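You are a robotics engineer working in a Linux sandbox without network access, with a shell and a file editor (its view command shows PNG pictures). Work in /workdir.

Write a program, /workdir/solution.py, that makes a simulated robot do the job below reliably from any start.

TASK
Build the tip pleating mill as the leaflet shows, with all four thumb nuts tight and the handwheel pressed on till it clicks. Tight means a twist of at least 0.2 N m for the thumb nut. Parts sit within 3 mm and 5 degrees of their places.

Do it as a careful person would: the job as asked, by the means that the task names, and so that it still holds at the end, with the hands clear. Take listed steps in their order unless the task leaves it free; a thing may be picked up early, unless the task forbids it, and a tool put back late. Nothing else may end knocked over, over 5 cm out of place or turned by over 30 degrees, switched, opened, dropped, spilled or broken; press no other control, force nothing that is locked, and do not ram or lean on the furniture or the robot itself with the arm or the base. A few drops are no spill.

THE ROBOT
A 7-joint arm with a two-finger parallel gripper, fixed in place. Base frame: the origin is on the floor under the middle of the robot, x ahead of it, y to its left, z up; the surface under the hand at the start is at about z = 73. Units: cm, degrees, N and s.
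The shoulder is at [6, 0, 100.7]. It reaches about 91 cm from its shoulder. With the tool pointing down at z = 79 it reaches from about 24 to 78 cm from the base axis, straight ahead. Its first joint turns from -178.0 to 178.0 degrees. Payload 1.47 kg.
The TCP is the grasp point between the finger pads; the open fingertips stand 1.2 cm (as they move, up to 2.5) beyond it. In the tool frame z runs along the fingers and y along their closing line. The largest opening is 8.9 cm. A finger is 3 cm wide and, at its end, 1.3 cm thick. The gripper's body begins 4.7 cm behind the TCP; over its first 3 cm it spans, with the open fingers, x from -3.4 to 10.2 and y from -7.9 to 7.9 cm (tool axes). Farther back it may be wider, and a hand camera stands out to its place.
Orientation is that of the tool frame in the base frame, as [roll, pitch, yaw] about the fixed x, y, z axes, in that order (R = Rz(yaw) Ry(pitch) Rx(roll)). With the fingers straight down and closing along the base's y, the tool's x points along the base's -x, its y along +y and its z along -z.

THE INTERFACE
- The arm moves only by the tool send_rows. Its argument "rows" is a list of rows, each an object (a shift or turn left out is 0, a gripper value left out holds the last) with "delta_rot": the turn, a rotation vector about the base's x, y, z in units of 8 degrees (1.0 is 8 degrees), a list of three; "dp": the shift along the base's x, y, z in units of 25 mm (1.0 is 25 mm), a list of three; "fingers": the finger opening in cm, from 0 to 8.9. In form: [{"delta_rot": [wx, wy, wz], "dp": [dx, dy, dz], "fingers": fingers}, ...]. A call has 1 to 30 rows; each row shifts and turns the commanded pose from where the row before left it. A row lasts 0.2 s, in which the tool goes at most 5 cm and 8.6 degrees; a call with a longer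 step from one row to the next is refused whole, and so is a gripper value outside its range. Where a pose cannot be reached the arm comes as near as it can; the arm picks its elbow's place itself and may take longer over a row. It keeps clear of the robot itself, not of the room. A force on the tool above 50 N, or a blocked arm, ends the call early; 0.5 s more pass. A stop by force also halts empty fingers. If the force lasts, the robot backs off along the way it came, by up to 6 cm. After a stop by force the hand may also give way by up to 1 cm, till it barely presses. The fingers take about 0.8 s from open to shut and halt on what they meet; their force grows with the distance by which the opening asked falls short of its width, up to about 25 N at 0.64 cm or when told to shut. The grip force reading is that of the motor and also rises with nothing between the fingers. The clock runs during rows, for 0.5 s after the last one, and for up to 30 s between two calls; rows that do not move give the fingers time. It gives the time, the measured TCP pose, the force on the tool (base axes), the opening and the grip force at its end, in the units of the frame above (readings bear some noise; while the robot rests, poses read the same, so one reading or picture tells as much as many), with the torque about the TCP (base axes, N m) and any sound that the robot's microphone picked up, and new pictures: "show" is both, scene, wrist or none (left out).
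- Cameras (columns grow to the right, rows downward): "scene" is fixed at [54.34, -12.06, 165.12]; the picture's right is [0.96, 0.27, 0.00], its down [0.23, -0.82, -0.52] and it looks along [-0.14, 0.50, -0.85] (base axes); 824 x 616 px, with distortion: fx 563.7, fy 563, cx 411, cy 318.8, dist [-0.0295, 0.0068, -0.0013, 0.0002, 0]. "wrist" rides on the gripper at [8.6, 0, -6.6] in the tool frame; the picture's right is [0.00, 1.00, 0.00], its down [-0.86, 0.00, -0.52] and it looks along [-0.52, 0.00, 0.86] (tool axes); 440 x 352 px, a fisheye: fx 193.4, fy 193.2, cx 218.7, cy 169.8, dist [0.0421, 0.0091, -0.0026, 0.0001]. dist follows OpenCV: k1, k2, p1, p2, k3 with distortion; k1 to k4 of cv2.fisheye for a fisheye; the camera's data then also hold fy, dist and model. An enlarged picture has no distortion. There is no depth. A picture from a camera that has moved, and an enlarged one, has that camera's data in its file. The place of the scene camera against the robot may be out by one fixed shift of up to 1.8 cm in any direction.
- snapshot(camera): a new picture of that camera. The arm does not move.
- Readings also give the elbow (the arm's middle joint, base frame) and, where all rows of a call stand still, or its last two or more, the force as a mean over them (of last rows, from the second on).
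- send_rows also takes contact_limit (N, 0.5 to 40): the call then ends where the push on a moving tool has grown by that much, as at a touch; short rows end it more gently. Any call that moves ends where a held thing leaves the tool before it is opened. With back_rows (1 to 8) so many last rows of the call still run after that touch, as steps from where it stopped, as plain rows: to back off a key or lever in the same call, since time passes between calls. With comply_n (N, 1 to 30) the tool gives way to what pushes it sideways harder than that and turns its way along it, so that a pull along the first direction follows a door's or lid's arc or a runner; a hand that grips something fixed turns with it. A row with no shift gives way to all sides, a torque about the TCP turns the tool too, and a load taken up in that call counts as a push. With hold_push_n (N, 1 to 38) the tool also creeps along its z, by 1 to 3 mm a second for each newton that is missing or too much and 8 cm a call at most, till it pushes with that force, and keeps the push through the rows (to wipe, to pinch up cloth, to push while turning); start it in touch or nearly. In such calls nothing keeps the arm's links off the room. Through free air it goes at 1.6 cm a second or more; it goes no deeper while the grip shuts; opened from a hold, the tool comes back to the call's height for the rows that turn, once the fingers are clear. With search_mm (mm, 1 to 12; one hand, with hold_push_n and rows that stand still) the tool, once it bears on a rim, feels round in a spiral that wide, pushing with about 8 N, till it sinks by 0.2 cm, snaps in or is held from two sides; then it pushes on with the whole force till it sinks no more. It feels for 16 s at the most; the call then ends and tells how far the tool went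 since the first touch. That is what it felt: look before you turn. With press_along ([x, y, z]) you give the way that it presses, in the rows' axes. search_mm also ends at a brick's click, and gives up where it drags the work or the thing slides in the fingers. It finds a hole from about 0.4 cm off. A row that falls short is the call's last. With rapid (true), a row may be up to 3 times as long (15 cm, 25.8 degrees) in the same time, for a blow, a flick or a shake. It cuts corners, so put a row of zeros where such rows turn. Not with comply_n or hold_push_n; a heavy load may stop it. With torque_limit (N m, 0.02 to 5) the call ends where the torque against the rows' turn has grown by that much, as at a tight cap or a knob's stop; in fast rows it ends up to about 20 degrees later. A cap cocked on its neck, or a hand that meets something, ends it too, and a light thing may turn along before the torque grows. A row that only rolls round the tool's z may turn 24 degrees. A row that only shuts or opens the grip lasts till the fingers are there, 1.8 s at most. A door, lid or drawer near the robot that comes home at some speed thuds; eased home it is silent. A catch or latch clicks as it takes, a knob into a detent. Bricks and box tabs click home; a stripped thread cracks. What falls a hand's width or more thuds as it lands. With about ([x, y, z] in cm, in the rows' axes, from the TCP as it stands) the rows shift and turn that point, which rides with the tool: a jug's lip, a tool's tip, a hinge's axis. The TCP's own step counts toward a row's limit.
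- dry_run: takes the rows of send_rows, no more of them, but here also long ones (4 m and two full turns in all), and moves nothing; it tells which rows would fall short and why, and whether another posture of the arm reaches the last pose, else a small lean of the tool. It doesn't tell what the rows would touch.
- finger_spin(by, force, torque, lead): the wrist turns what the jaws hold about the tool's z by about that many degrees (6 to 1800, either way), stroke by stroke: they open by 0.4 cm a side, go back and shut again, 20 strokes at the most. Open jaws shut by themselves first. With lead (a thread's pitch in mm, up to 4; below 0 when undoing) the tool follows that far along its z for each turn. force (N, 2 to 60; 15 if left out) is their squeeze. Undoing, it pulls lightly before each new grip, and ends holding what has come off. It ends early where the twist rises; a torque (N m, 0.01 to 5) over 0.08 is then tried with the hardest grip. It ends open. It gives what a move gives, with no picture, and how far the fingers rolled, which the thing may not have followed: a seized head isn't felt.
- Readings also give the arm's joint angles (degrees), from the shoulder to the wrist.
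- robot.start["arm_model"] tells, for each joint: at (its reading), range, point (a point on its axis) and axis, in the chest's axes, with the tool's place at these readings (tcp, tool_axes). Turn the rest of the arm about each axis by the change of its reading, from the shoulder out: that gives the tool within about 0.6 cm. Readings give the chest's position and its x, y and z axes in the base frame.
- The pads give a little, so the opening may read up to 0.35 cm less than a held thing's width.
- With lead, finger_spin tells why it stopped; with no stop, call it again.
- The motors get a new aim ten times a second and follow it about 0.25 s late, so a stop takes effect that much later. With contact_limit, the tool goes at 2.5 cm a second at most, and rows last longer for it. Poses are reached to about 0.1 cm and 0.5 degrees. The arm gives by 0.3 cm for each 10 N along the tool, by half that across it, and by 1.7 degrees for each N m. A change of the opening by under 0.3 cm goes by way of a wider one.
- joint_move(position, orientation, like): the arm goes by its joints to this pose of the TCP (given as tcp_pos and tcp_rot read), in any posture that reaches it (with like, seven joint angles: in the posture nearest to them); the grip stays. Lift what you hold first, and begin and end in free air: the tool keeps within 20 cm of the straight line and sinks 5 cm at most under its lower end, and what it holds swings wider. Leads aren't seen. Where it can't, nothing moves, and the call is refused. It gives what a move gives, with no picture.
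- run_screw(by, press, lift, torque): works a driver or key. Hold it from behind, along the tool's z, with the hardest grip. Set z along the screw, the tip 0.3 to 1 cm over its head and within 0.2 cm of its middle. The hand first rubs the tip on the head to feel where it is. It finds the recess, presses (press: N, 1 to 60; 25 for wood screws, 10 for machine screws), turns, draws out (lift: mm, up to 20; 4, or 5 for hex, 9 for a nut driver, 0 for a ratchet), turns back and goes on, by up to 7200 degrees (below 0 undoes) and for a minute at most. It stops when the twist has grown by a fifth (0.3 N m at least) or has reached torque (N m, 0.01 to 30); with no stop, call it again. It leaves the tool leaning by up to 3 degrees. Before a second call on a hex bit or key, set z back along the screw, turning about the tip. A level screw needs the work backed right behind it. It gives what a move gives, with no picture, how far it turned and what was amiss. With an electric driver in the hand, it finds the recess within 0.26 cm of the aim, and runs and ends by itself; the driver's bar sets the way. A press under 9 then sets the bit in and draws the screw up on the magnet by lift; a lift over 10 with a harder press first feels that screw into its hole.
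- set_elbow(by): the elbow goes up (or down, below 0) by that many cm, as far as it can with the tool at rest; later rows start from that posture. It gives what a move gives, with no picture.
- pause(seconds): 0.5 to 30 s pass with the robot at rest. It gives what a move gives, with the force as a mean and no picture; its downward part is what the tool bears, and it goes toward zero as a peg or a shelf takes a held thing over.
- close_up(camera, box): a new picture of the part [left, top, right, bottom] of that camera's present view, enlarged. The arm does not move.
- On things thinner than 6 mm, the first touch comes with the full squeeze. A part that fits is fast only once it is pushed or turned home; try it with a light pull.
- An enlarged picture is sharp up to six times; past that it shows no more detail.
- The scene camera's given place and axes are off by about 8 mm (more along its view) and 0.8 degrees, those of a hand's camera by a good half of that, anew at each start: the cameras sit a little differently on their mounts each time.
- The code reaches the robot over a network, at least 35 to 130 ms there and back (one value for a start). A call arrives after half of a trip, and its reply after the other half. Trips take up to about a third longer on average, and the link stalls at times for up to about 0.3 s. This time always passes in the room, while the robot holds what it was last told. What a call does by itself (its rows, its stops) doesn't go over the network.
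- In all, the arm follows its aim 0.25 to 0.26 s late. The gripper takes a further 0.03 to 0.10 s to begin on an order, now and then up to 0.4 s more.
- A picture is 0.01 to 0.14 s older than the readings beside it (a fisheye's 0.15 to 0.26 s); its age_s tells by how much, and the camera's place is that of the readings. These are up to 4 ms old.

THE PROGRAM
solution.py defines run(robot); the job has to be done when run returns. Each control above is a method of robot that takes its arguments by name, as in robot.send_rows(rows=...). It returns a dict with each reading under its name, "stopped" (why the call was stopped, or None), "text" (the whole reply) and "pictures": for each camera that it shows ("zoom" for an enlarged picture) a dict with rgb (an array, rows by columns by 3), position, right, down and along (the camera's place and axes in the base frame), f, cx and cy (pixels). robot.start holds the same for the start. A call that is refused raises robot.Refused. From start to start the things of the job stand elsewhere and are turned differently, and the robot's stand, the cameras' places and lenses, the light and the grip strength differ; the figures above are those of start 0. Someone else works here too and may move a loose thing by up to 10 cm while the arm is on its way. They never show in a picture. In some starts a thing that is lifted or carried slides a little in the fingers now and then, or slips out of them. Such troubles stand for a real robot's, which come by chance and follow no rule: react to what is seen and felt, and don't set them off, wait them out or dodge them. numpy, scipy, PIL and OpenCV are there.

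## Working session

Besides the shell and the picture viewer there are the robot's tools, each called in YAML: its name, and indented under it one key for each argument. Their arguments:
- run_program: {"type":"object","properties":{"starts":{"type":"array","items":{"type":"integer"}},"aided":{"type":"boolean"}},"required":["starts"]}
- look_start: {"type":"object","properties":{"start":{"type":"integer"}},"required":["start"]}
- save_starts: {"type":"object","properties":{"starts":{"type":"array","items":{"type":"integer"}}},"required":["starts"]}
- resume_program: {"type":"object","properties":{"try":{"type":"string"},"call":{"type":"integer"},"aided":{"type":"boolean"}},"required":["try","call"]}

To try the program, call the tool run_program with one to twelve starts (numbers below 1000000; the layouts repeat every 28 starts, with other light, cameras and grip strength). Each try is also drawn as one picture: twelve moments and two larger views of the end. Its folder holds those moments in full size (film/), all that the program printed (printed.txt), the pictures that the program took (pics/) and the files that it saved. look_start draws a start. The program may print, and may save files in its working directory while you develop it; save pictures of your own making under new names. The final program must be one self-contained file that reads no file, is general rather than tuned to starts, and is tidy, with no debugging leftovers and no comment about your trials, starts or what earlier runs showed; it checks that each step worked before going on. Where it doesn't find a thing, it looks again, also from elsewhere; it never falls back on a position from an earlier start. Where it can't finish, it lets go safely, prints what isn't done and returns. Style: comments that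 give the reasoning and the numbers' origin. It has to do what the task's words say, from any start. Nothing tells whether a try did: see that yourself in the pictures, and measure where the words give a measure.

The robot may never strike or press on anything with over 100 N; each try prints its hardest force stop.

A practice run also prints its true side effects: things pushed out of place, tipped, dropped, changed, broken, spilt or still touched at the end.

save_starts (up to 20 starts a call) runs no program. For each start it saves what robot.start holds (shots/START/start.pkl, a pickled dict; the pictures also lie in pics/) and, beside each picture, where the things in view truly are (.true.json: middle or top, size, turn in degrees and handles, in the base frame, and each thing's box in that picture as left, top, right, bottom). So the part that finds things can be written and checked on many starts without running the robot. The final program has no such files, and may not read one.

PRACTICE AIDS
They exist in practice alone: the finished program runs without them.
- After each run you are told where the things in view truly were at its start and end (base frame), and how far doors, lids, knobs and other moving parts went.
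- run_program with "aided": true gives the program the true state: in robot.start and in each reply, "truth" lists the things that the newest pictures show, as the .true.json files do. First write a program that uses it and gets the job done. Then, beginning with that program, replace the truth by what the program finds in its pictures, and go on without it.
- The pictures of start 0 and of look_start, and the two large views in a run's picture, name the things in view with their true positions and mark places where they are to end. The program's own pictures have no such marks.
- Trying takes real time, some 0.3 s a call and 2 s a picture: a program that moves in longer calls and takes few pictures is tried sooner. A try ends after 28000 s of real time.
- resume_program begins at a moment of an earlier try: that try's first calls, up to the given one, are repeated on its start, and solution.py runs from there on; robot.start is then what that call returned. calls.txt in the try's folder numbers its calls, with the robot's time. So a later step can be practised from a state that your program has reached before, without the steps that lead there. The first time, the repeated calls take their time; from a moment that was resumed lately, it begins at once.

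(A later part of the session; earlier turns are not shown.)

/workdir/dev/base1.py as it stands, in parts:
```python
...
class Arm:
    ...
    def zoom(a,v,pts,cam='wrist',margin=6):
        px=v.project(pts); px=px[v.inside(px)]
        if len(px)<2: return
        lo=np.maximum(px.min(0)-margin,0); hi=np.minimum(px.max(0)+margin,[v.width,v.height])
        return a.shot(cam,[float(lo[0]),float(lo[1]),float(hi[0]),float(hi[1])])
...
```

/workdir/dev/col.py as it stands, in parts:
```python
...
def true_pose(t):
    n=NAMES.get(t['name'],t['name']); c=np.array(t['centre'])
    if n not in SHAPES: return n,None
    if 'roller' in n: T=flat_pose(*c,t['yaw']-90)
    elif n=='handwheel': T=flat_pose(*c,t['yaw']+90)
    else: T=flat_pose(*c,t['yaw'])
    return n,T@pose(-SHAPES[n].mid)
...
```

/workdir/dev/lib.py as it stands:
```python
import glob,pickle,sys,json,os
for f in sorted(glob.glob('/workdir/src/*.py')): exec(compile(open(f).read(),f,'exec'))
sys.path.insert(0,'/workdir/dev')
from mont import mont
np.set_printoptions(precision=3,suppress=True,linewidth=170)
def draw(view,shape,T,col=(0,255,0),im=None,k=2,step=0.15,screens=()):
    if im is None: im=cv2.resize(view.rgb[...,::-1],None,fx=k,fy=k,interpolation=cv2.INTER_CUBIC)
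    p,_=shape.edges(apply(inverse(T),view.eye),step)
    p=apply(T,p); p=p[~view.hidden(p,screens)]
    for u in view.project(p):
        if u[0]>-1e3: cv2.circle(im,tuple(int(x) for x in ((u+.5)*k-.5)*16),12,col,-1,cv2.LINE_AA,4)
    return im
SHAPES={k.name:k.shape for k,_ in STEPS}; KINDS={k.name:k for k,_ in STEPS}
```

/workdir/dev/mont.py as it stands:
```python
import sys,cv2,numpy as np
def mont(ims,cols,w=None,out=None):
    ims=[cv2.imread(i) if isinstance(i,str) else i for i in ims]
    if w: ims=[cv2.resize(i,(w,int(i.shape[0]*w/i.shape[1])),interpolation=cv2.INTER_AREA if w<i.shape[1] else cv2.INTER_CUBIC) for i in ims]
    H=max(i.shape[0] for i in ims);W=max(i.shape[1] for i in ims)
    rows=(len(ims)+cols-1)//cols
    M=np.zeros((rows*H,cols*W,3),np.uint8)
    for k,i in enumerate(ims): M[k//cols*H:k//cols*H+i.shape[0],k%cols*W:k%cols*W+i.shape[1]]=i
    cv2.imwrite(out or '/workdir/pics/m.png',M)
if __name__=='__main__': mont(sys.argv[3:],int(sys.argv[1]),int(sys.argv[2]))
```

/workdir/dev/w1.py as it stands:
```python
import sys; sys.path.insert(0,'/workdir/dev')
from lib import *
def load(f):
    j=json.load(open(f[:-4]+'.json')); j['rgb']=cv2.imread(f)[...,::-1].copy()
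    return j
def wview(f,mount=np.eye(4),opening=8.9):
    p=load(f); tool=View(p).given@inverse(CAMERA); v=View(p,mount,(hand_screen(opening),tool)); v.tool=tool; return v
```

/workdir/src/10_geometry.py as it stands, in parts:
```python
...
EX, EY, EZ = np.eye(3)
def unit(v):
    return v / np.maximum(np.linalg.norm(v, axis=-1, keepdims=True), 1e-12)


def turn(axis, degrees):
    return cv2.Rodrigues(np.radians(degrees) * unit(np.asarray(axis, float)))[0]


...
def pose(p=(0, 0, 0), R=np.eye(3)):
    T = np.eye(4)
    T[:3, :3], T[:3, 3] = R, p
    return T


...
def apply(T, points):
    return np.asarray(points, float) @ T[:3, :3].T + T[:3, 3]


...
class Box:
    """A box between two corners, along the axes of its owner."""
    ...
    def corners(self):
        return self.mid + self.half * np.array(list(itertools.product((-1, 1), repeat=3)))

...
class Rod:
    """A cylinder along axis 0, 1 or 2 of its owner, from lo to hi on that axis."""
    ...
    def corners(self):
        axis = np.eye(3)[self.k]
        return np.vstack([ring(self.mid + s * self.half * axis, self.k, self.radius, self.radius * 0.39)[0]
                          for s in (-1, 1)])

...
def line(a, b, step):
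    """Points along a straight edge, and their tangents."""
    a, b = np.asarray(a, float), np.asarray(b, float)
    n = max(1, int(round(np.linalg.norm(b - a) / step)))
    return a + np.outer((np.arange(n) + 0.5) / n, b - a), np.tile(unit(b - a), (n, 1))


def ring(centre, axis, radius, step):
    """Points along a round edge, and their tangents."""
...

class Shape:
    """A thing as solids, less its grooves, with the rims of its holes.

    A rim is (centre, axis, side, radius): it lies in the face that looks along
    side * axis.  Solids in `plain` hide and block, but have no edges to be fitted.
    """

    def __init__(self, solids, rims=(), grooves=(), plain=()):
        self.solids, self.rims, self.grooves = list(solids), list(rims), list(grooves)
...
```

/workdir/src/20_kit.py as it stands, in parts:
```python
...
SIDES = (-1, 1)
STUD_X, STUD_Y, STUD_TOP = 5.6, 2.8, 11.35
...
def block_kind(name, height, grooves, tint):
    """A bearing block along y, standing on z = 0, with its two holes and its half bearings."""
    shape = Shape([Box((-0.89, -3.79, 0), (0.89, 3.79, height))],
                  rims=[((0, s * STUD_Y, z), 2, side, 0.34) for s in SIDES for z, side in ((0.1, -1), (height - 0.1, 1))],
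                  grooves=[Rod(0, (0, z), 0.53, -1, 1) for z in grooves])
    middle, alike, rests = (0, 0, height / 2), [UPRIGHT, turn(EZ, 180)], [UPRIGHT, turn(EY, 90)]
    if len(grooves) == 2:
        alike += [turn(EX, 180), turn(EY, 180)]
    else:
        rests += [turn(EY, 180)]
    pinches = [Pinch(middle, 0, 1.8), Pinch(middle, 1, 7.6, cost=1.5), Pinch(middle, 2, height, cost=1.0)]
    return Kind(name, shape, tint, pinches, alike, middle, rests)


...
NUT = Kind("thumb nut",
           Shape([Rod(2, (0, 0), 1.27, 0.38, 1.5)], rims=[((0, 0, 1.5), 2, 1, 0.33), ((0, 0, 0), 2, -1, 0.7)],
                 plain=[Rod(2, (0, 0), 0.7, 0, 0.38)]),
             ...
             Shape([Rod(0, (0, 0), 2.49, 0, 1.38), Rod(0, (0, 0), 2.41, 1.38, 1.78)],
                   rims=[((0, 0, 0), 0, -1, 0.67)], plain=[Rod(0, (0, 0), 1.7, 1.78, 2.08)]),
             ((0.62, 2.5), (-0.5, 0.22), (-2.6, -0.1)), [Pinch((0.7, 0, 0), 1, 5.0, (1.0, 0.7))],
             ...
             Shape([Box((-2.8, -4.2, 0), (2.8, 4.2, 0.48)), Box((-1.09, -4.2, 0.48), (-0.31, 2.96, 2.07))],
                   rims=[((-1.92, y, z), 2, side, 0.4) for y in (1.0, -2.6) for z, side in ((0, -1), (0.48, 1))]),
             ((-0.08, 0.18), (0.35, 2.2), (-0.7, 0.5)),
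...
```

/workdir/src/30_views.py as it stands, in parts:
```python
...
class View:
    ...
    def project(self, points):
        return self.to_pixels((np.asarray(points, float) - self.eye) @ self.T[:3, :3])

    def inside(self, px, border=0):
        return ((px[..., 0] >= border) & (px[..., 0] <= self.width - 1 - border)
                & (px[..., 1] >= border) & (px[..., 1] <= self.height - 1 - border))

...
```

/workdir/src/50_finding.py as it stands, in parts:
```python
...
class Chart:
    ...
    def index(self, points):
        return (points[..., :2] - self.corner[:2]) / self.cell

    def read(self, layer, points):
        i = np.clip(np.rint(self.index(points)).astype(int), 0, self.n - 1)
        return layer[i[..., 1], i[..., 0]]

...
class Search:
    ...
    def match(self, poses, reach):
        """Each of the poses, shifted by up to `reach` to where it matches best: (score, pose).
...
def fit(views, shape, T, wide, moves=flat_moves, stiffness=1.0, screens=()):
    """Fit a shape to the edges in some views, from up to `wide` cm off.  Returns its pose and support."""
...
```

```bash
cd /workdir && for s in 0 15; do grep -E "examine|hold|confirm|push" runs/011_start$s/log.txt | sed -E 's/true-est/T/; s/ block//; s/thumb //; s/  +/ /g; s/^\[([0-9]+) [0-9]+s\]/\1/; s/moved \[[^]]*\]//; s/True //' | cut -c1-130 | awk '{printf "%s\n",$0}' | head -62; done
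```

```text
16 examine brown sup 0.64  T [-0.07 -0.11 0.05] tilt 0
21 hold brown sup 0.76 d [-0.04 0.04 -0.07] rot [-0. 0. -0.] T [-0.09 -0.06 0.13] tilt 0
28 examine brown sup 0.63  T [ 0.02 -0.11 0.05] tilt 0
33 hold brown sup 0.73 d [ 0.01 -0.02 -0.06] rot [ 0. -0.2 0.1] T [0.08 0.05 0.08] tilt 0
37 !! push brown short 7.55 F [-0.7 -1.1 -2.5]
39 hold brown sup 0.73 d [ 0.02 -0. -0.03] rot [ 0. -0.1 0.1] T [ 0.06 -0. 0.11] tilt 0
43 !! push brown short 7.63 F [-1.4 -1.5 -0.3]
45 hold brown sup 0.72 d [-0.01 0.01 -0.01] rot [ 0. -0. 0.1] T [0.08 0.08 0.06] tilt 0
47 push brown short 0.00 F [-1.4 -0.3 -0.1]
50 confirm brown sup 0.78 [ 0.02 0. -0.02] T [ 0.07 -0.01 0.05] tilt 0
53 examine brown sup 0.73  T [ 0.03 -0.17 0.05] tilt 0
58 hold brown sup 0.79 d [-0.04 0. -0.03] rot [0.1 1.2 0. ] T [ 0.08 -0.07 0.08] tilt 0
65 examine brown sup 0.69  T [ 0.04 -0.04 0.05] tilt 0
70 hold brown sup 0.71 d [-0.04 0.01 -0.06] rot [-0. -0.1 0. ] T [ 0.04 -0.02 0.09] tilt 0
76 push brown short 0.02 F [-3.3 -1.6 2.7]
79 confirm brown sup 0.78 [ 0.03 -0.03 -0.04] T [ 0.01 -0.03 0.05] tilt 0
82 examine steel roller sup 0.56  T [ 0.01 -0.13 -0.04] tilt 90
87 hold steel roller sup 0.60 d [ 0.06 0.03 -0.02] rot [-0. 0.8 -0. ] T [ 0.1 -0.07 -0.02] tilt 90
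91 push steel roller short 0.14 F [0.3 0.9 2.7]
94 confirm steel roller sup 0.54 [-0.05 0.05 0.15] T [ 0.09 -0.08 0.1 ] tilt 90
97 examine white sup 0.73  T [0.01 0.03 0.1 ] tilt 0
102 hold white sup 0.79 d [ 0.01 -0.03 -0.04] rot [ 0.1 0.3 -0. ] T [-0.04 0. 0.01] tilt 0
104 push white short 0.01 F [-0.5 -1.6 3. ]
107 confirm white sup 0.83 [-0.03 -0. 0.09] T [-0.03 -0.01 0.1 ] tilt 0
110 examine white sup 0.71  T [0.03 0.03 0.1 ] tilt 0
115 hold white sup 0.67 d [-0. 0.03 0.06] rot [-0.1 0.9 0.1] T [-0.04 0.08 0.08] tilt 0
122 examine white sup 0.73  T [ 0.02 -0.02 0.1 ] tilt 0
127 hold white sup 0.72 d [ 0.05 -0.04 -0.09] rot [0.1 0.2 0.1] T [0.01 0.03 0.06] tilt 0
131 !! push white short 6.21 F [ 0.4 -0.7 0.1]
133 hold white sup 0.74 d [ 0.03 -0.07 -0.08] rot [-0. 0.2 0.1] T [ 0.07 -0.01 0.03] tilt 0
139 push white short 0.02 F [-1.8 -3.9 4.8]
142 confirm white sup 0.84 [0. 0.01 0.1 ] T [ 0.01 -0.03 0.1 ] tilt 0
145 examine brass roller sup 0.56  T [ 0.01 -0.12 -0. ] tilt 90
150 !! hold brass roller SLID sup 0.56 d [-0.15 0.06 0.24] rot [-0.1 -0.9 0. ] T [-0.08 0.11 0.2 ] tilt 90
152 push brass roller short -0.06 F [ 0.1 0.2 -0.9]
155 confirm brass roller sup 0.53 [-0.22 0.04 0.08] T [-0.11 0.03 0.1 ] tilt 90
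158 examine blue sup 0.76  T [0.01 0.06 0.1 ] tilt 0
163 hold blue sup 0.73 d [-0.07 -0.01 -0.07] rot [ 0. 0. -0.] T [ 0.01 -0.04 0.1 ] tilt 0
167 push blue short 0.01 F [ 1.7 -2.1 4.6]
170 confirm blue sup 0.75 [-0.02 -0. 0.1 ] T [-0.03 -0.01 0.1 ] tilt 0
173 examine blue sup 0.73  T [ 0.05 -0.04 0.1 ] tilt 0
178 hold blue sup 0.76 d [ 0.02 -0.08 -0.09] rot [0.1 0.8 0. ] T [ 0.01 -0.01 0.13] tilt 0
180 push blue short -0.00 F [-0.3 -2.2 5.5]
183 confirm blue sup 0.73 [-0.01 -0.03 0.05] T [ 0.01 -0.03 0.1 ] tilt 0
186 examine nut sup 0.67  T [0.03 0. 0.05] tilt 0
191 !! hold nut SLID sup 0.70 d [-0.15 -0.02 0.04] rot [ 0. -0.9 0. ] T [0.09 0.24 0.16] tilt 1
195 !! push nut short 0.68 F [0. 0.2 0.1]
197 hold nut sup 0.69 d [-0.01 -0.05 0.03] rot [ 0. -2.8 -0. ] T [0.12 0.17 0.2 ] tilt 2
201 !! push nut short 0.68 F [0.4 0.1 1.2]
203 hold nut sup 0.71 d [-0. -0.06 -0.01] rot [-0. -3.8 0. ] T [0.14 0.14 0.23] tilt 3
207 push nut short -0.05 F [-3.4 -2.2 0.6]
216 confirm nut sup 0.69 [-0.01 -0.07 -0.03] T [ 0.1 -0.1 0.05] tilt 0
219 examine nut sup 0.68  T [ 0.09 -0.06 0.05] tilt 0
224 hold nut sup 0.62 d [-0.1 0.01 0.03] rot [ 0.1 -0.8 0. ] T [ 0.09 -0.07 0.18] tilt 1
226 push nut short 0.00 F [-2.3 -1.4 0.4]
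235 confirm nut sup 0.59 [-0.07 -0.02 0.03] T [ 0.04 -0.12 0.05] tilt 0
238 examine nut sup 0.68  T [ 0.1 -0.11 0.05] tilt 0
243 !! hold nut SLID sup 0.59 d [-0.19 0.05 0.13] rot [ 0.1 -1.5 0. ] T [ 0.21 -0.19 0.25] tilt 1
247 !! push nut short 0.66 F [-0.1 -0.1 0.5]
249 hold nut sup 0.58 d [-0.04 -0. -0.02] rot [ 0.1 -0.2 0. ] T [ 0.17 -0.19 0.23] tilt 1
253 !! push nut short 0.66 F [-0.6 -0.5 0.2]
255 hold nut sup 0.57 d [-0.06 -0.04 0.01] rot [-0. -0.2 0. ] T [ 0.17 -0.2 0.2 ] tilt 2
16 examine brown sup 0.69  T [-0. -0.08 0.05] tilt 0
21 hold brown sup 0.69 d [-0.02 -0.02 -0.13] rot [0.2 0.4 0.1] T [-0.02 -0.07 0.13] tilt 0
23 push brown short 0.00 F [ 0.3 -2. 3.6]
26 confirm brown sup 0.69 [0. 0.04 0.1 ] T [ 0.01 -0.07 0.05] tilt 0
29 examine brown sup 0.69  T [ 0.06 -0.06 0.05] tilt 0
34 hold brown sup 0.75 d [ 0.06 -0.02 -0.1 ] rot [0.1 0.1 0. ] T [-0.03 0.06 0.08] tilt 0
36 push brown short -0.02 F [0.8 0. 0. ]
39 confirm brown sup 0.77 [0.01 0.03 0.05] T [ 0.01 -0.02 0.05] tilt 0
42 examine steel roller sup 0.56  T [ 0. 0.03 -0.1 ] tilt 90
47 hold steel roller sup 0.63 d [-0.02 -0.02 0.1 ] rot [-0.1 0.1 0.1] T [ 0.01 0.09 -0.11] tilt 90
51 !! push steel roller short 0.21 F [-1.7 -2.1 6.3]
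53 hold steel roller sup 0.61 d [-0.03 -0.01 0.07] rot [-0. 0.2 0. ] T [-0.09 0.09 -0.17] tilt 90
57 push steel roller short 0.17 F [-0.6 -2.1 4.1]
60 confirm steel roller sup 0.47 [-0.04 0.02 0.17] T [-0.04 0.11 0.1 ] tilt 90
63 examine white sup 0.74  T [ 0.05 -0.01 0.1 ] tilt 0
68 hold white sup 0.73 d [ 0.05 -0.02 -0.17] rot [0.1 0.1 0. ] T [-0.05 -0.03 0.06] tilt 0
70 push white short -0.03 F [-1.3 -1.2 4. ]
73 confirm white sup 0.82 [0.02 0.08 0.14] T [0.01 0.03 0.1 ] tilt 0
76 examine white sup 0.76  T [-0.03 -0.09 0.1 ] tilt 0
84 examine white sup 0.77  T [ 0.08 -0.03 0.1 ] tilt 0
89 hold white sup 0.70 d [-0.01 -0.01 -0.1 ] rot [0.1 0.1 0. ] T [-0.11 -0.1 0.08] tilt 0
91 push white short 0.01 F [ 2.7 -0.2 2.2]
94 confirm white sup 0.84 [-0.02 0.05 0.15] T [ 0.01 -0.02 0.1 ] tilt 0
97 examine brass roller sup 0.56  T [-0.09 0.01 -0.02] tilt 90
102 !! hold brass roller SLID sup 0.56 d [-0.09 0.04 0.1 ] rot [-0.1 -0.6 0. ] T [0.04 0.05 0.06] tilt 90
104 push brass roller short 0.02 F [-0.9 -0.2 1.7]
107 confirm brass roller sup 0.55 [0.08 0.06 0.11] T [0.06 0.01 0.1 ] tilt 90
110 examine blue sup 0.71  T [-0.01 -0. 0.1 ] tilt 0
115 hold blue sup 0.70 d [ 0.13 -0.03 -0.12] rot [0.1 0. 0.1] T [0.02 0.04 0.08] tilt 0
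117 push blue short -0.02 F [-0.1 -2.9 2.2]
120 confirm blue sup 0.70 [-0.01 0.1 0.15] T [ 0.01 -0.07 0.1 ] tilt 0
123 examine blue sup 0.73  T [ 0.07 -0.02 0.1 ] tilt 0
128 !! hold blue SLID sup 0.65 d [-0.11 0.1 -0. ] rot [ 0. -0.6 0. ] T [-0.12 0.04 0.11] tilt 0
130 push blue short 0.06 F [ 0.3 -2.1 1.7]
133 confirm blue sup 0.77 [-0.05 0.06 0.05] T [ 0.01 -0.02 0.1 ] tilt 0
136 examine nut sup 0.65  T [-0.05 -0.1 0.05] tilt 0
141 hold nut sup 0.67 d [-0.06 0.04 -0.03] rot [ 0.1 -0.5 0.1] T [0.08 0. 0.15] tilt 1
143 push nut short 0.02 F [-2. -1.2 5.5]
152 confirm nut sup 0.72 [-0. -0.02 0.02] T [ 0.02 -0.04 0.05] tilt 0
155 examine nut sup 0.70  T [ 0.08 -0.05 0.05] tilt 0
160 !! hold nut SLID sup 0.66 d [-0.13 0.01 0.06] rot [ 0.1 -1.9 0. ] T [0.1 0.18 0.25] tilt 1
164 !! push nut short 0.54 F [-2. -0.1 8.8]
166 !! hold nut SLID sup 0.66 d [ 0.09 -0.09 -0.21] rot [ 0.2 -10.8 0.1] T [0.02 0.1 0.16] tilt 9
168 push nut short 0.01 F [-1.3 -2.5 4. ]
171 confirm nut sup 0.25 [ 0.75 1.13 -1.47] T [0.03 0.01 0.55] tilt 0
175 examine nut sup 0.70  T [ 0.04 -0.03 0.05] tilt 0
180 !! hold nut SLID sup 0.69 d [-0.17 0.03 0.08] rot [ 0.1 -1.4 0.1] T [-0.16 0.11 0.13] tilt 1
184 !! push nut short 0.70 F [ 0.1 -0.1 0. ]
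186 !! hold nut SLID sup 0.69 d [ 0.21 -0.03 -0.13] rot [ 0.1 -0.6 0.1] T [-0.07 -0.05 0.05] tilt 1
188 push nut short 0.07 F [-0.3 -0.7 1.1]
197 confirm nut sup 0.71 [ 0.03 -0.03 0.02] T [ 0.09 -0.09 0.05] tilt 0
200 examine nut sup 0.66  T [-0.05 -0.01 0.05] tilt 0
205 hold nut sup 0.76 d [ 0.08 -0.01 -0.1 ] rot [-0. 0. 0.1] T [-0.02 0.01 0.13] tilt 0
212 examine nut sup 0.67  T [0.01 0.05 0.05] tilt 0
217 !! hold nut SLID sup 0.70 d [-0.21 -0.01 0.11] rot [ 0.1 -2.3 0. ] T [0.18 0.2 0.21] tilt 1
223 push nut short 0.12 F [ 5.2 2.1 11.3]
232 confirm nut sup 0.66 [0.07 0.04 0.08] T [ 0.1 -0.05 0.05] tilt 0
235 examine handwheel sup 0.60  T [ 0.1 -0.04 -0.01] tilt 90
238 examine handwheel sup 0.61  T [ 0.05 -0.03 0.02] tilt 90
243 hold handwheel sup 0.59 d [ 0.05 0.02 -0.02] rot [-0. 0.4 0.1] T [ 0.05 -0. -0.03] tilt 90
250 examine handwheel sup 0.64  T [ 0.09 -0.07 0.11] tilt 90
255 hold handwheel sup 0.67 d [ 0.04 0.01 -0.06] rot [-0.1 0. -0. ] T [ 0.1 -0.08 0.11] tilt 90
```

```bash
cd /workdir && sed -n '33,38p;189,196p;298,305p' runs/011_start0/calls.txt && cat > solution.py <<'E'
import numpy as np, re
def show(r,t):
    print(t, r['time'], r['tcp_pos'], r['tcp_rot'], 'F',r['contact_force'],'T',r['ft_torque'],'o',r['opening'], [l for l in r['text'].split('\n') if l and not re.match('chest|elbow|joint|tcp_|time|contact_f|ft_t|opening|finger_f', l)])
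def run(robot):
    s=robot.start; show(s,'start')
    if s['time']>1100:
        w=-np.array([np.cos(np.radians(-45)),np.sin(np.radians(-45)),0])
        r=robot.send_rows(rows=[{'dp':(w*0.2/2.5).tolist()}]*8,contact_limit=4); show(r,'touch')
        r=robot.send_rows(rows=[{}]*5,hold_push_n=15,search_mm=4,press_along=w.tolist()); show(r,'search')
    else:
        r=robot.send_rows(rows=[{}]*5,hold_push_n=8,search_mm=3,press_along=[0,0,-1]); show(r,'search')
    r=robot.pause(seconds=1); show(r,'pause')
    r=robot.send_rows(rows=[{'dp':[0,0,0.002]}]*2); show(r,'nudge')
    robot.close_up(camera='wrist',box=[140,100,300,260])
E
```

```text
33 75.9 s close_up
34 77.0 s send_rows
35 78.5 s send_rows
36 79.7 s pause
37 81.0 s send_rows
38 82.4 s send_rows
189 351.3 s send_rows
190 354.6 s send_rows
191 354.6 s close_up
192 355.7 s send_rows
193 357.3 s send_rows
194 358.5 s pause
195 359.9 s send_rows
196 361.3 s send_rows
298 1137.4 s send_rows
299 1138.8 s send_rows
300 1138.8 s close_up
301 1139.9 s send_rows
302 1144.9 s send_rows
303 1147.5 s send_rows
304 1148.8 s send_rows
305 1153.6 s send_rows
```

resume_program:
  try: "011_start0"
  call: 37

```text
start 0: the program ran to its end; ended at 91 s after 4 calls; force stops 0; side effects: mill lower is still touched; picture: runs/012_start0/film.png
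truly, at the start (base frame, cm): brown bearing block middle [49.5, 57.5, 73.7], turned 106.0 degrees; brown bearing block middle [56.1, 51.3, 73.7], turned -105.0 degrees; white bearing block middle [25.1, 51.5, 74.5], turned 160.0 degrees; white bearing block middle [27.3, 72.7, 74.5], turned 93.0 degrees; blue bearing block middle [36.6, 72.5, 74.0], turned 137.0 degrees; blue bearing block middle [34.2, 47.0, 74.0], turned 177.0 degrees; steel roller middle [63.2, 33.9, 75.3], turned 42.0 degrees; brass roller middle [66.6, 39.1, 75.3], turned 42.0 degrees; feed guide middle [62.6, 16.7, 74.0], turned 91.0 degrees; catch tray middle [40.2, 61.5, 74.5], turned -168.0 degrees; handwheel middle [74.3, 29.4, 76.3], turned -138.0 degrees; thumb nut middle [63.2, 5.7, 73.7], turned -123.0 degrees; thumb nut middle [46.6, 19.7, 73.7], turned 138.0 degrees; thumb nut middle [33.2, 30.6, 73.7], turned -10.0 degrees; thumb nut middle [49.7, 28.1, 73.7], turned 35.0 degrees
truly, at the end (base frame, cm): brown bearing block middle [39.9, 43.6, 77.4], turned -45.0 degrees; brown bearing block middle [56.1, 51.3, 73.7], turned -105.0 degrees; white bearing block middle [25.1, 51.5, 74.5], turned 160.0 degrees; blue bearing block middle [36.6, 72.5, 74.0], turned 137.0 degrees; blue bearing block middle [34.2, 47.0, 74.0], turned 177.0 degrees; steel roller middle [63.2, 33.9, 75.3], turned 42.0 degrees; brass roller middle [66.6, 39.1, 75.3], turned 42.0 degrees; feed guide middle [62.6, 16.7, 74.0], turned 91.0 degrees; catch tray middle [40.2, 61.5, 74.5], turned -168.0 degrees; handwheel middle [74.3, 29.4, 76.3], turned -138.0 degrees; thumb nut middle [63.2, 5.7, 73.7], turned -123.0 degrees; thumb nut middle [46.6, 19.7, 73.7], turned 138.0 degrees; thumb nut middle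 [33.2, 30.6, 73.7], turned -10.0 degrees; thumb nut middle [49.7, 28.1, 73.7], turned 35.0 degrees; roller board middle [66.8, 34.6, 73.6], turned -48.0 degrees; leaflet middle [69.2, 60.3, 86.3], turned -44.0 degrees
start 80.7 [40.0, 43.65, 87.5] [-180.0, 0.0, 45.3] F [-0.4, -0.9, -0.1] T [0.0, 0.05, 0.03] o 1.79 ["stopped in row 3: the force on the tool changed by as much as was asked; the commanded pose now lies on the row's line, as far along as the tool got"]
search 88.4 [39.87, 43.54, 79.8] [-180.0, -0.1, 45.3] F [-0.6, -0.1, 1.0] T [0.08, -0.06, 0.01] o 1.79 ['mean force: [-0.93, -0.87, 0.52]', 'the tool went since the first touch: [-0.1, -0.12, -7.71]', 'stopped in row 5: it sank and bears again, or is held from two sides; the commanded pose is now the measured one']
pause 90.0 [39.89, 43.56, 79.8] [-180.0, -0.1, 45.3] F [1.0, 0.6, -0.6] T [0.01, 0.04, -0.02] o 1.79 ['mean force: [-0.13, -0.18, 0.06]']
nudge 91.0 [39.87, 43.54, 79.84] [-180.0, -0.1, 45.3] F [-0.4, -0.2, -0.9] T [-0.02, -0.03, -0.02] o 1.79 []
```

resume_program:
  try: "011_start0"
  call: 195

```text
start 0: the program ran to its end; ended at 370 s after 4 calls; force stops 0; side effects: none; picture: runs/013_start0/film.png
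truly, at the start (base frame, cm): brown bearing block middle [49.5, 57.5, 73.7], turned 106.0 degrees; brown bearing block middle [56.1, 51.3, 73.7], turned -105.0 degrees; white bearing block middle [25.1, 51.5, 74.5], turned 160.0 degrees; white bearing block middle [27.3, 72.7, 74.5], turned 93.0 degrees; blue bearing block middle [36.6, 72.5, 74.0], turned 137.0 degrees; blue bearing block middle [34.2, 47.0, 74.0], turned 177.0 degrees; steel roller middle [63.2, 33.9, 75.3], turned 42.0 degrees; brass roller middle [66.6, 39.1, 75.3], turned 42.0 degrees; feed guide middle [62.6, 16.7, 74.0], turned 91.0 degrees; catch tray middle [40.2, 61.5, 74.5], turned -168.0 degrees; handwheel middle [74.3, 29.4, 76.3], turned -138.0 degrees; thumb nut middle [63.2, 5.7, 73.7], turned -123.0 degrees; thumb nut middle [46.6, 19.7, 73.7], turned 138.0 degrees; thumb nut middle [33.2, 30.6, 73.7], turned -10.0 degrees; thumb nut middle [49.7, 28.1, 73.7], turned 35.0 degrees
truly, at the end (base frame, cm): brown bearing block middle [39.9, 43.6, 77.3], turned -44.0 degrees; brown bearing block middle [56.1, 51.3, 73.7], turned -105.0 degrees; white bearing block middle [39.9, 43.6, 79.6], turned 135.0 degrees; white bearing block middle [47.8, 35.7, 78.7], turned 135.0 degrees; blue bearing block middle [36.6, 72.5, 74.0], turned 137.0 degrees; blue bearing block middle [34.2, 47.0, 74.0], turned 177.0 degrees; steel roller middle [45.0, 38.5, 77.5], turned 68.0 degrees; brass roller middle [66.4, 39.0, 75.3], turned 42.0 degrees; feed guide middle [62.6, 16.7, 74.0], turned 91.0 degrees; catch tray middle [40.2, 61.5, 74.5], turned -168.0 degrees; handwheel middle [74.0, 29.2, 76.3], turned 42.0 degrees; thumb nut middle [63.2, 5.7, 73.7], turned -123.0 degrees; thumb nut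 middle [46.6, 19.7, 73.7], turned 138.0 degrees; thumb nut middle [33.2, 30.6, 73.7], turned -10.0 degrees; thumb nut middle [49.7, 28.1, 73.7], turned 35.0 degrees; roller board middle [66.6, 34.4, 73.6], turned -48.0 degrees
start 354.9 [39.73, 45.29, 94.23] [-179.7, -1.0, 35.6] F [0.6, 0.3, 0.4] T [0.02, 0.03, 0.04] o 0.0 []
search 367.5 [39.75, 45.24, 86.26] [-179.7, -1.0, 35.6] F [-0.2, 0.0, 0.5] T [0.03, -0.02, 0.0] o 0.0 ['mean force: [0.03, 0.04, 0.0]']
pause 369.1 [39.76, 45.24, 86.26] [-179.7, -1.0, 35.5] F [0.8, 0.4, -0.2] T [0.03, 0.02, -0.02] o 0.0 ['mean force: [-0.04, -0.1, 0.01]']
nudge 370.0 [39.75, 45.24, 86.26] [-179.7, -1.0, 35.6] F [-0.4, -0.2, 0.7] T [-0.02, -0.03, -0.02] o 0.0 []
```

resume_program:
  try: "011_start0"
  call: 302

```text
start 0: the program ran to its end; ended at 550 s after 4 calls; force stops 0; side effects: mill nut is still touched; picture: runs/014_start0/film.png
truly, at the start (base frame, cm): brown bearing block middle [49.5, 57.5, 73.7], turned 106.0 degrees; brown bearing block middle [56.1, 51.3, 73.7], turned -105.0 degrees; white bearing block middle [25.1, 51.5, 74.5], turned 160.0 degrees; white bearing block middle [27.3, 72.7, 74.5], turned 93.0 degrees; blue bearing block middle [36.6, 72.5, 74.0], turned 137.0 degrees; blue bearing block middle [34.2, 47.0, 74.0], turned 177.0 degrees; steel roller middle [63.2, 33.9, 75.3], turned 42.0 degrees; brass roller middle [66.6, 39.1, 75.3], turned 42.0 degrees; feed guide middle [62.6, 16.7, 74.0], turned 91.0 degrees; catch tray middle [40.2, 61.5, 74.5], turned -168.0 degrees; handwheel middle [74.3, 29.4, 76.3], turned -138.0 degrees; thumb nut middle [63.2, 5.7, 73.7], turned -123.0 degrees; thumb nut middle [46.6, 19.7, 73.7], turned 138.0 degrees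; thumb nut middle [33.2, 30.6, 73.7], turned -10.0 degrees; thumb nut middle [49.7, 28.1, 73.7], turned 35.0 degrees
truly, at the end (base frame, cm): brown bearing block middle [39.9, 43.6, 77.3], turned -45.0 degrees; brown bearing block middle [56.1, 51.3, 73.7], turned -105.0 degrees; white bearing block middle [39.9, 43.6, 79.6], turned 135.0 degrees; white bearing block middle [47.8, 35.6, 78.7], turned 135.0 degrees; blue bearing block middle [36.6, 72.5, 74.0], turned 137.0 degrees; blue bearing block middle [34.2, 47.0, 74.0], turned 177.0 degrees; steel roller middle [45.0, 38.6, 77.5], turned 68.0 degrees; brass roller middle [66.4, 39.0, 75.3], turned 42.0 degrees; feed guide middle [62.6, 16.7, 74.0], turned 91.0 degrees; catch tray middle [40.2, 61.5, 74.5], turned -168.0 degrees; handwheel middle [72.1, 31.3, 75.7], turned -54.0 degrees; thumb nut middle [63.6, 4.5, 73.7], turned -143.0 degrees; thumb nut middle [46.6, 19.7, 73.7], turned 138.0 degrees; thumb nut middle [33.2, 30.6, 73.7], turned -10.0 degrees; thumb nut middle [49.7, 27.9, 73.8], turned 35.0 degrees; roller board middle [66.6, 34.4, 73.6], turned -48.0 degrees
start 526.8 [50.44, 30.19, 82.19] [179.8, -1.4, -132.0] F [0.6, 0.3, 0.4] T [-0.02, 0.03, 0.0] o 0.0 ['mean force: [0.2, 0.3, 0.38]']
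search 547.2 [50.37, 30.23, 76.91] [179.8, -1.2, -132.0] F [3.0, 0.4, 8.0] T [-0.08, 0.02, 0.05] o 0.0 ['mean force: [1.44, 0.88, 6.61]', 'the tool went since the first touch: [-0.12, -0.12, 0.01]']
pause 548.8 [50.37, 30.23, 76.91] [179.8, -1.2, -132.0] F [2.9, 1.4, 7.4] T [-0.08, -0.03, 0.0] o 0.0 ['mean force: [2.33, 0.79, 7.91]']
nudge 549.8 [50.35, 30.3, 76.89] [179.8, -1.1, -131.9] F [2.7, 1.5, 7.1] T [-0.05, 0.02, 0.06] o 0.0 []
```

```bash
cd /workdir && grep -E "finger_spin|take thumb|plan thumb" runs/011_start15/log.txt | cut -c1-330 | head -34; grep -B3 -A12 SLIP runs/011_start15/log.txt | cut -c1-220; tail -12 runs/011_start15/log.txt | cut -c1-200
```

```text
[133 254s] plan thumb nut [11.4 -5.3  0. ] direct w2.6 lean 0 spin 115 slack 19.1 cost 1.5 (2.2s)
[136 260s] plan thumb nut [11.3 -5.2  0. ] direct w2.6 lean 0 spin 115 slack 19.1 cost 1.5 (2.5s)
[138 267s] take thumb nut True o 2.59 J7 -138/-115 off [-0.04  0.03 -0.14]
[144 274s]     finger_spin ['fingers rolled: 720.0', 'strokes: 5'] F [-0.2, 0.6, -0.8] o 4.0
[146 316s]     finger_spin ['fingers rolled: 720.0', 'strokes: 6'] F [0.6, -0.3, -0.8] o 4.0
[148 366s]     finger_spin ['fingers rolled: 720.0', 'strokes: 6'] F [0.5, 0.2, 0.1] o 3.83
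[150 417s]     finger_spin ['fingers rolled: 27.0', 'strokes: 2', 'stopped: the twist at the wrist rose to the torque asked for'] F [-0.1, -0.1, -0.5] o 3.83
[152 433s] plan thumb nut [10.5 13.   0. ] direct w2.6 lean 0 spin -41 slack 2.1 cost 1.3 (1.4s)
[155 437s] plan thumb nut [10.7 13.1  0. ] direct w2.6 lean 0 spin -41 slack 2.0 cost 1.3 (1.1s)
[157 443s] take thumb nut True o 2.54 J7 40/41 off [ 0.08 -0.09  0.14]
[169 457s]     finger_spin ['fingers rolled: 392.0', 'strokes: 8', 'stopped: the arm has no room for the strokes'] F [-0.3, 0.5, -0.2] o 2.6
[171 507s] plan thumb nut [ 14.  -10.9   0. ] direct w2.6 lean 0 spin 122 slack 23.2 cost 1.3 (1.3s)
[175 521s] plan thumb nut [ 14.  -10.8   0. ] direct w2.6 lean 0 spin 121 slack 23.1 cost 1.2 (1.0s)
[177 527s] take thumb nut True o 2.59 J7 -166/-121 off [0.03 0.05 0.07]
[189 541s]     finger_spin ['fingers rolled: 720.0', 'strokes: 5'] F [0.5, 0.2, 0.1] o 3.83
[191 582s]     finger_spin ['fingers rolled: 720.0', 'strokes: 6'] F [-0.3, 0.1, -0.1] o 3.83
[193 632s]     finger_spin ['fingers rolled: 720.0', 'strokes: 5'] F [-0.7, 0.4, 0.0] o 3.83
[195 682s]     finger_spin ['fingers rolled: 37.0', 'strokes: 2', 'stopped: the twist at the wrist rose to the torque asked for'] F [0.2, 0.7, -0.6] o 3.83
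[197 697s] plan thumb nut [30.5 21.4  0. ] aside[16. -8.  0.] w2.6 lean 45 spin 21 slack 1.5 cost 11.2 (0.2s)
[200 702s] plan thumb nut [30.5 21.5  0. ] aside[16. -8.  0.] w2.6 lean 45 spin 3 slack 1.6 cost 10.9 (0.2s)
[202 708s] take thumb nut True o 2.61 J7 -6/-3 off [ 0.01  0.06 -0.01]
[209 719s] plan thumb nut [15.7 -7.8  0. ] direct w2.6 lean 0 spin 27 slack 19.7 cost 1.1 (1.3s)
[212 724s] plan thumb nut [15.6 -7.9  0. ] direct w2.6 lean 0 spin 22 slack 19.7 cost 0.9 (0.9s)
[214 731s] take thumb nut True o 2.6 J7 -30/-23 off [ 0.04 -0.01  0.01]
[224 742s]     finger_spin ['fingers rolled: 720.0', 'strokes: 5'] F [0.0, -0.3, 0.3] o 3.95
[226 784s]     finger_spin ['fingers rolled: 720.0', 'strokes: 5'] F [-0.9, -0.1, 0.4] o 3.85
[228 834s]     finger_spin ['fingers rolled: 720.0', 'strokes: 5'] F [-1.2, 0.0, 0.3] o 3.81
[230 884s]     finger_spin ['fingers rolled: 229.0', 'strokes: 4', 'stopped: the twist at the wrist rose to the torque asked for'] F [0.0, 0.3, -0.2] o 3.84
[76 154s] examine white block True sup 0.76 moved [ 0.04 -0.12  0.  ] true-est [-0.03 -0.09  0.1 ] tilt 0
[76 154s] plan white block [-24.1  -0.9   0. ] direct w1.8 lean 0 spin 51 slack 16.3 cost 2.2 (0.1s)
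[78 160s] take white block True o 1.79 J7 -70/-51 off [-0.02  0.07  0.04]
[79 161s] !! SLIP white block [-24.15  -0.89   5.75] o 0.89
[81 164s] !! survey wrist +white[-24.  -1.] missing - 0.9s
[81 164s] plan white block [-24.3  -0.9   0. ] direct w1.8 lean 0 spin 51 slack 16.4 cost 2.2 (0.1s)
[84 167s] examine white block True sup 0.77 moved [ 0.1  -0.05  0.  ] true-est [ 0.08 -0.03  0.1 ] tilt 0
[84 167s] plan white block [-24.2  -0.9   0. ] direct w1.8 lean 0 spin 51 slack 16.4 cost 2.2 (0.1s)
[86 172s] take white block True o 1.83 J7 -70/-51 off [-0.11 -0.03  0.06]
[89 177s] hold white block  sup 0.70 d [-0.01 -0.01 -0.1 ] rot [0.1 0.1 0. ] true-est [-0.11 -0.1   0.08] tilt 0
[91 182s] push white block short 0.01 F [ 2.7 -0.2  2.2]
[94 185s] confirm white block True sup 0.84 [-0.02  0.05  0.15] true-est [ 0.01 -0.02  0.1 ] tilt 0
[94 185s] plan brass roller [24.6  9.4  2.2] direct w3.0 lean 0 spin -50 slack 0.3 cost 3.1 (0.5s)
[97 190s] examine brass roller True sup 0.56 moved [-0.05 -0.12  0.17] true-est [-0.09  0.01 -0.02] tilt 90
[97 190s] plan brass roller [24.7  9.2  2.4] direct w3.0 lean 0 spin -50 slack 0.4 cost 2.4 (0.2s)
[99 196s] take brass roller True o 2.93 J7 38/50 off [0.11 0.04 0.06]
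[267 991s] take catch tray True o 5.62 J7 97/96 off [-0.04 -0.09 -0.06]
[270 996s] !! hold catch tray SLID sup 0.48 d [ 0.24 -0.04 -0.14] rot [0.1 0.2 0.1] true-est [-0.13 -0.12 -0.08] tilt 0
[272 997s]     send_rows ['stopped in row 29: the force on the tool changed by as much as was asked; the commanded pose now lies on the r'] F [0.1, -0.6, -0.9] o 5.62
[276 1008s] push catch tray short 0.16 F [-2.4 -1.4 11.1]
[279 1011s] confirm catch tray True sup 0.57 [-0.07  0.12  0.17] true-est [-0.05  0.03  0.1 ] tilt 0
[279 1011s] plan feed guide [27.3 -9.9  0. ] direct w0.8 lean 0 spin -8 slack 15.6 cost 2.7 (0.6s)
[282 1016s] examine feed guide True sup 0.61 moved [-0.09  0.07  0.  ] true-est [ 0.11 -0.04  0.07] tilt 0
[282 1016s] plan feed guide [27.2 -9.9  0. ] direct w0.8 lean 0 spin -8 slack 15.6 cost 2.5 (0.1s)
[284 1021s] take feed guide True o 0.82 J7 4/8 off [ 0.   -0.02  0.1 ]
[287 1026s] hold feed guide  sup 0.68 d [ 0.15 -0.04 -0.11] rot [ 0.1 -0.1  0. ] true-est [0.03 0.08 0.12] tilt 0
[289 1031s] push feed guide short -0.06 F [ 1.  -2.8  1.6]
[292 1034s] confirm feed guide True sup 0.69 [ 0.01 -0.01  0.01] true-est [ 0.06 -0.02  0.02] tilt 0
```

```bash
cd /workdir && cp -r src src_v1 && python - <<'E'
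import re
def sub(f,a,b,n=1):
    s=open(f).read(); assert s.count(a)>=1,(f,a); open(f,'w').write(s.replace(a,b) if n==0 else s.replace(a,b,n))
g='src/10_geometry.py'
s=open(g).read()
i=s.index('class Shape:')
s=s[:i]+'''def rim(centre, axis, side, radius):
    """A mark: the rim of a hole in the face that looks along side * axis."""
    return (*ring(np.array(centre, float), axis, radius, 0.08), side * np.eye(3)[axis])


class Shape:
    """A thing as solids, less its grooves, with marks on its faces.

    A mark is (points, tangents, the face's normal).  Solids in `plain` hide and
    block, but have no edges to be fitted.
    """

    def __init__(self, solids, marks=(), grooves=(), plain=()):
        self.solids, self.marks, self.grooves = list(solids), list(marks), list(grooves)
        self.all = self.solids + list(plain)
        self.hulls = [s.corners() for s in self.all]
        self.corners = np.vstack(self.hulls)
        self.mid = (self.corners.min(0) + self.corners.max(0)) / 2
        self.size = np.linalg.norm(self.corners - self.mid, axis=1).max()

    @functools.lru_cache(None)
    def skin(self, step):
        """Points all over its surface, no more than `step` apart."""
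        return np.vstack([s.skin(step) for s in self.all])

    def distance(self, p):
        return np.min([s.distance(p) for s in self.all], axis=0)

    def apart(self, A, B):
        """The farthest that a point of it moves between two poses."""
        return np.linalg.norm(apply(A, self.corners) - apply(B, self.corners), axis=1).max()

    def hides(self, eye, p, grow):
        return np.any([s.hides(eye, p, grow) for s in self.all], axis=0)

    def edges(self, eye, step):
        """Points and tangents of the edges that are seen from eye (own axes)."""
        out = [e for s in self.solids for e in s.edges(eye, step)]
        for groove in self.grooves:
            out = [(p[groove.distance(p) > 0.1], t[groove.distance(p) > 0.1]) for p, t in out]
        out += [(p, t) for p, t, normal in self.marks if unit(eye - p[0]) @ normal > 0.25]
        p, t = np.vstack([e[0] for e in out]), np.vstack([e[1] for e in out])
        keep = ~self.hides(eye, p, -0.01)
        return p[keep], t[keep]
'''
open(g,'w').write(s)
k='src/20_kit.py'
sub(k,'''    shape = Shape([Box((-0.89, -3.79, 0), (0.89, 3.79, height))],
                  rims=[((0, s * STUD_Y, z), 2, side, 0.34) for s in SIDES for z, side in ((0.1, -1), (height - 0.1, 1))],
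                  grooves=[Rod(0, (0, z), 0.53, -1, 1) for z in grooves])
''','''    body = Box((-0.89, -3.79, 0), (0.89, 3.79, height))
    marks = [rim((0, s * STUD_Y, z), 2, side, 0.34) for s in SIDES for z, side in ((0.1, -1), (height - 0.1, 1))]
    for z, s in itertools.product(grooves, SIDES):
        p, t, normal = rim((s * 0.89, 0, z), 0, s, 0.53)
        within = body.distance(p) < 1e-6
        marks += [(p[within], t[within], normal),
                  (*line((-0.89, s * 0.53, z), (0.89, s * 0.53, z), 0.12), EZ if z else -EZ)]
    shape = Shape([body], marks, [Rod(0, (0, z), 0.53, -1, 1) for z in grooves])
''')
sub(k,'''Shape([Rod(2, (0, 0), 1.27, 0.38, 1.5)], rims=[((0, 0, 1.5), 2, 1, 0.33), ((0, 0, 0), 2, -1, 0.7)],''','''Shape([Rod(2, (0, 0), 1.26, 0.38, 1.5)], [rim((0, 0, 1.5), 2, 1, 0.33), rim((0, 0, 0), 2, -1, 0.7)],''')
sub(k,'''rims=[((0, 0, 0), 0, -1, 0.67)], plain''','''[rim((0, 0, 0), 0, -1, 0.67)], plain''')
sub(k,'''rims=[((-1.92, y, z), 2, side, 0.4) for''','''[rim((-1.92, y, z), 2, side, 0.4) for''')
E
python - <<'E'
import sys; sys.path.insert(0,'/workdir/dev')
from w1 import *
ims=[]
import re
mount=pose([-0.38,0.46,0.29],Rotation.from_rotvec([0.1,0.15,-0.39],degrees=True).as_matrix())
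th=json.load(open('/workdir/shots/0/pics/000_scene.true.json'))['things']
exec(open('/workdir/dev/col.py').read().split("def sil")[0].split('\n',1)[1])
P=[true_pose(t) for t in th]; P=[p for p in P if p[1] is not None]
seen=set()
for f in sorted(glob.glob('/workdir/runs/011_start0/pics/*zoom.png'))[4:]:
    v=wview(f,mount,3.1)
    for k,(n,T) in enumerate(P):
        px=v.project(apply(T,SHAPES[n].corners))
        if k not in seen and v.inside(px).all() and np.ptp(px,axis=0).max()>0.45*max(v.width,v.height) and ('block' in n or n=='handwheel'):
            seen.add(k); T2,s=fit([v],SHAPES[n],T,.3)
            alt=fit([v],SHAPES[n],T2@pose(SHAPES[n].mid,turn(EY,180))@pose(-SHAPES[n].mid),.3)[1]
            print(f[-12:],n,round(s,2),round(alt,2),T[:3,3]-T2[:3,3]); cv2.imwrite('/tmp/a%d.png'%len(seen),draw(v,SHAPES[n],T2,k=1)); ims.append('/tmp/a%d.png'%len(seen))
os.system('python /workdir/dev/mont.py 3 400 '+' '.join(ims))
E
```

```text
021_zoom.png brown block 0.67 0.63 [-0.031 -0.096  0.   ]
067_zoom.png brown block 0.71 0.62 [ 0.043 -0.126  0.   ]
120_zoom.png white block 0.69 0.69 [-0.006 -0.022  0.   ]
135_zoom.png white block 0.7 0.7 [ 0.041 -0.     0.   ]
189_zoom.png blue block 0.76 0.6 [ 0.009 -0.012  0.   ]
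206_zoom.png blue block 0.74 0.58 [ 0.038 -0.057  0.   ]
343_zoom.png handwheel 0.6 0.38 [ 0.046 -0.023  0.   ]
```

View /workdir/pics/m.png

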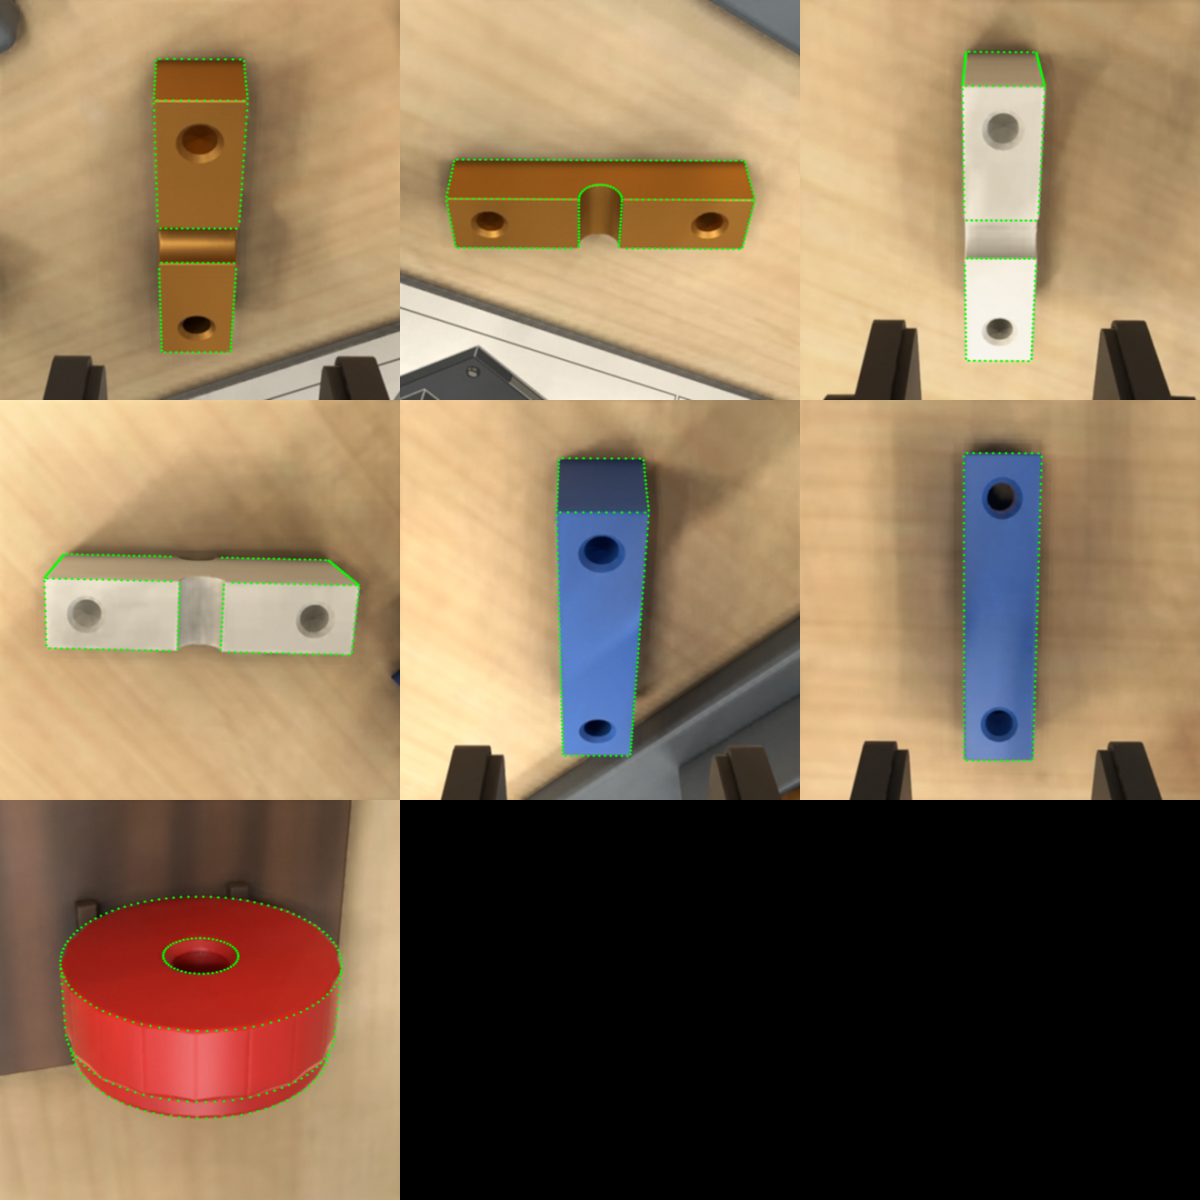

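```bash
cd /workdir && python dev/mont.py 3 400 runs/011_start0/pics/343_zoom.png runs/011_start0/pics/349_zoom.png runs/011_start0/film/11_1226s.png
```

```text
(no output)
```

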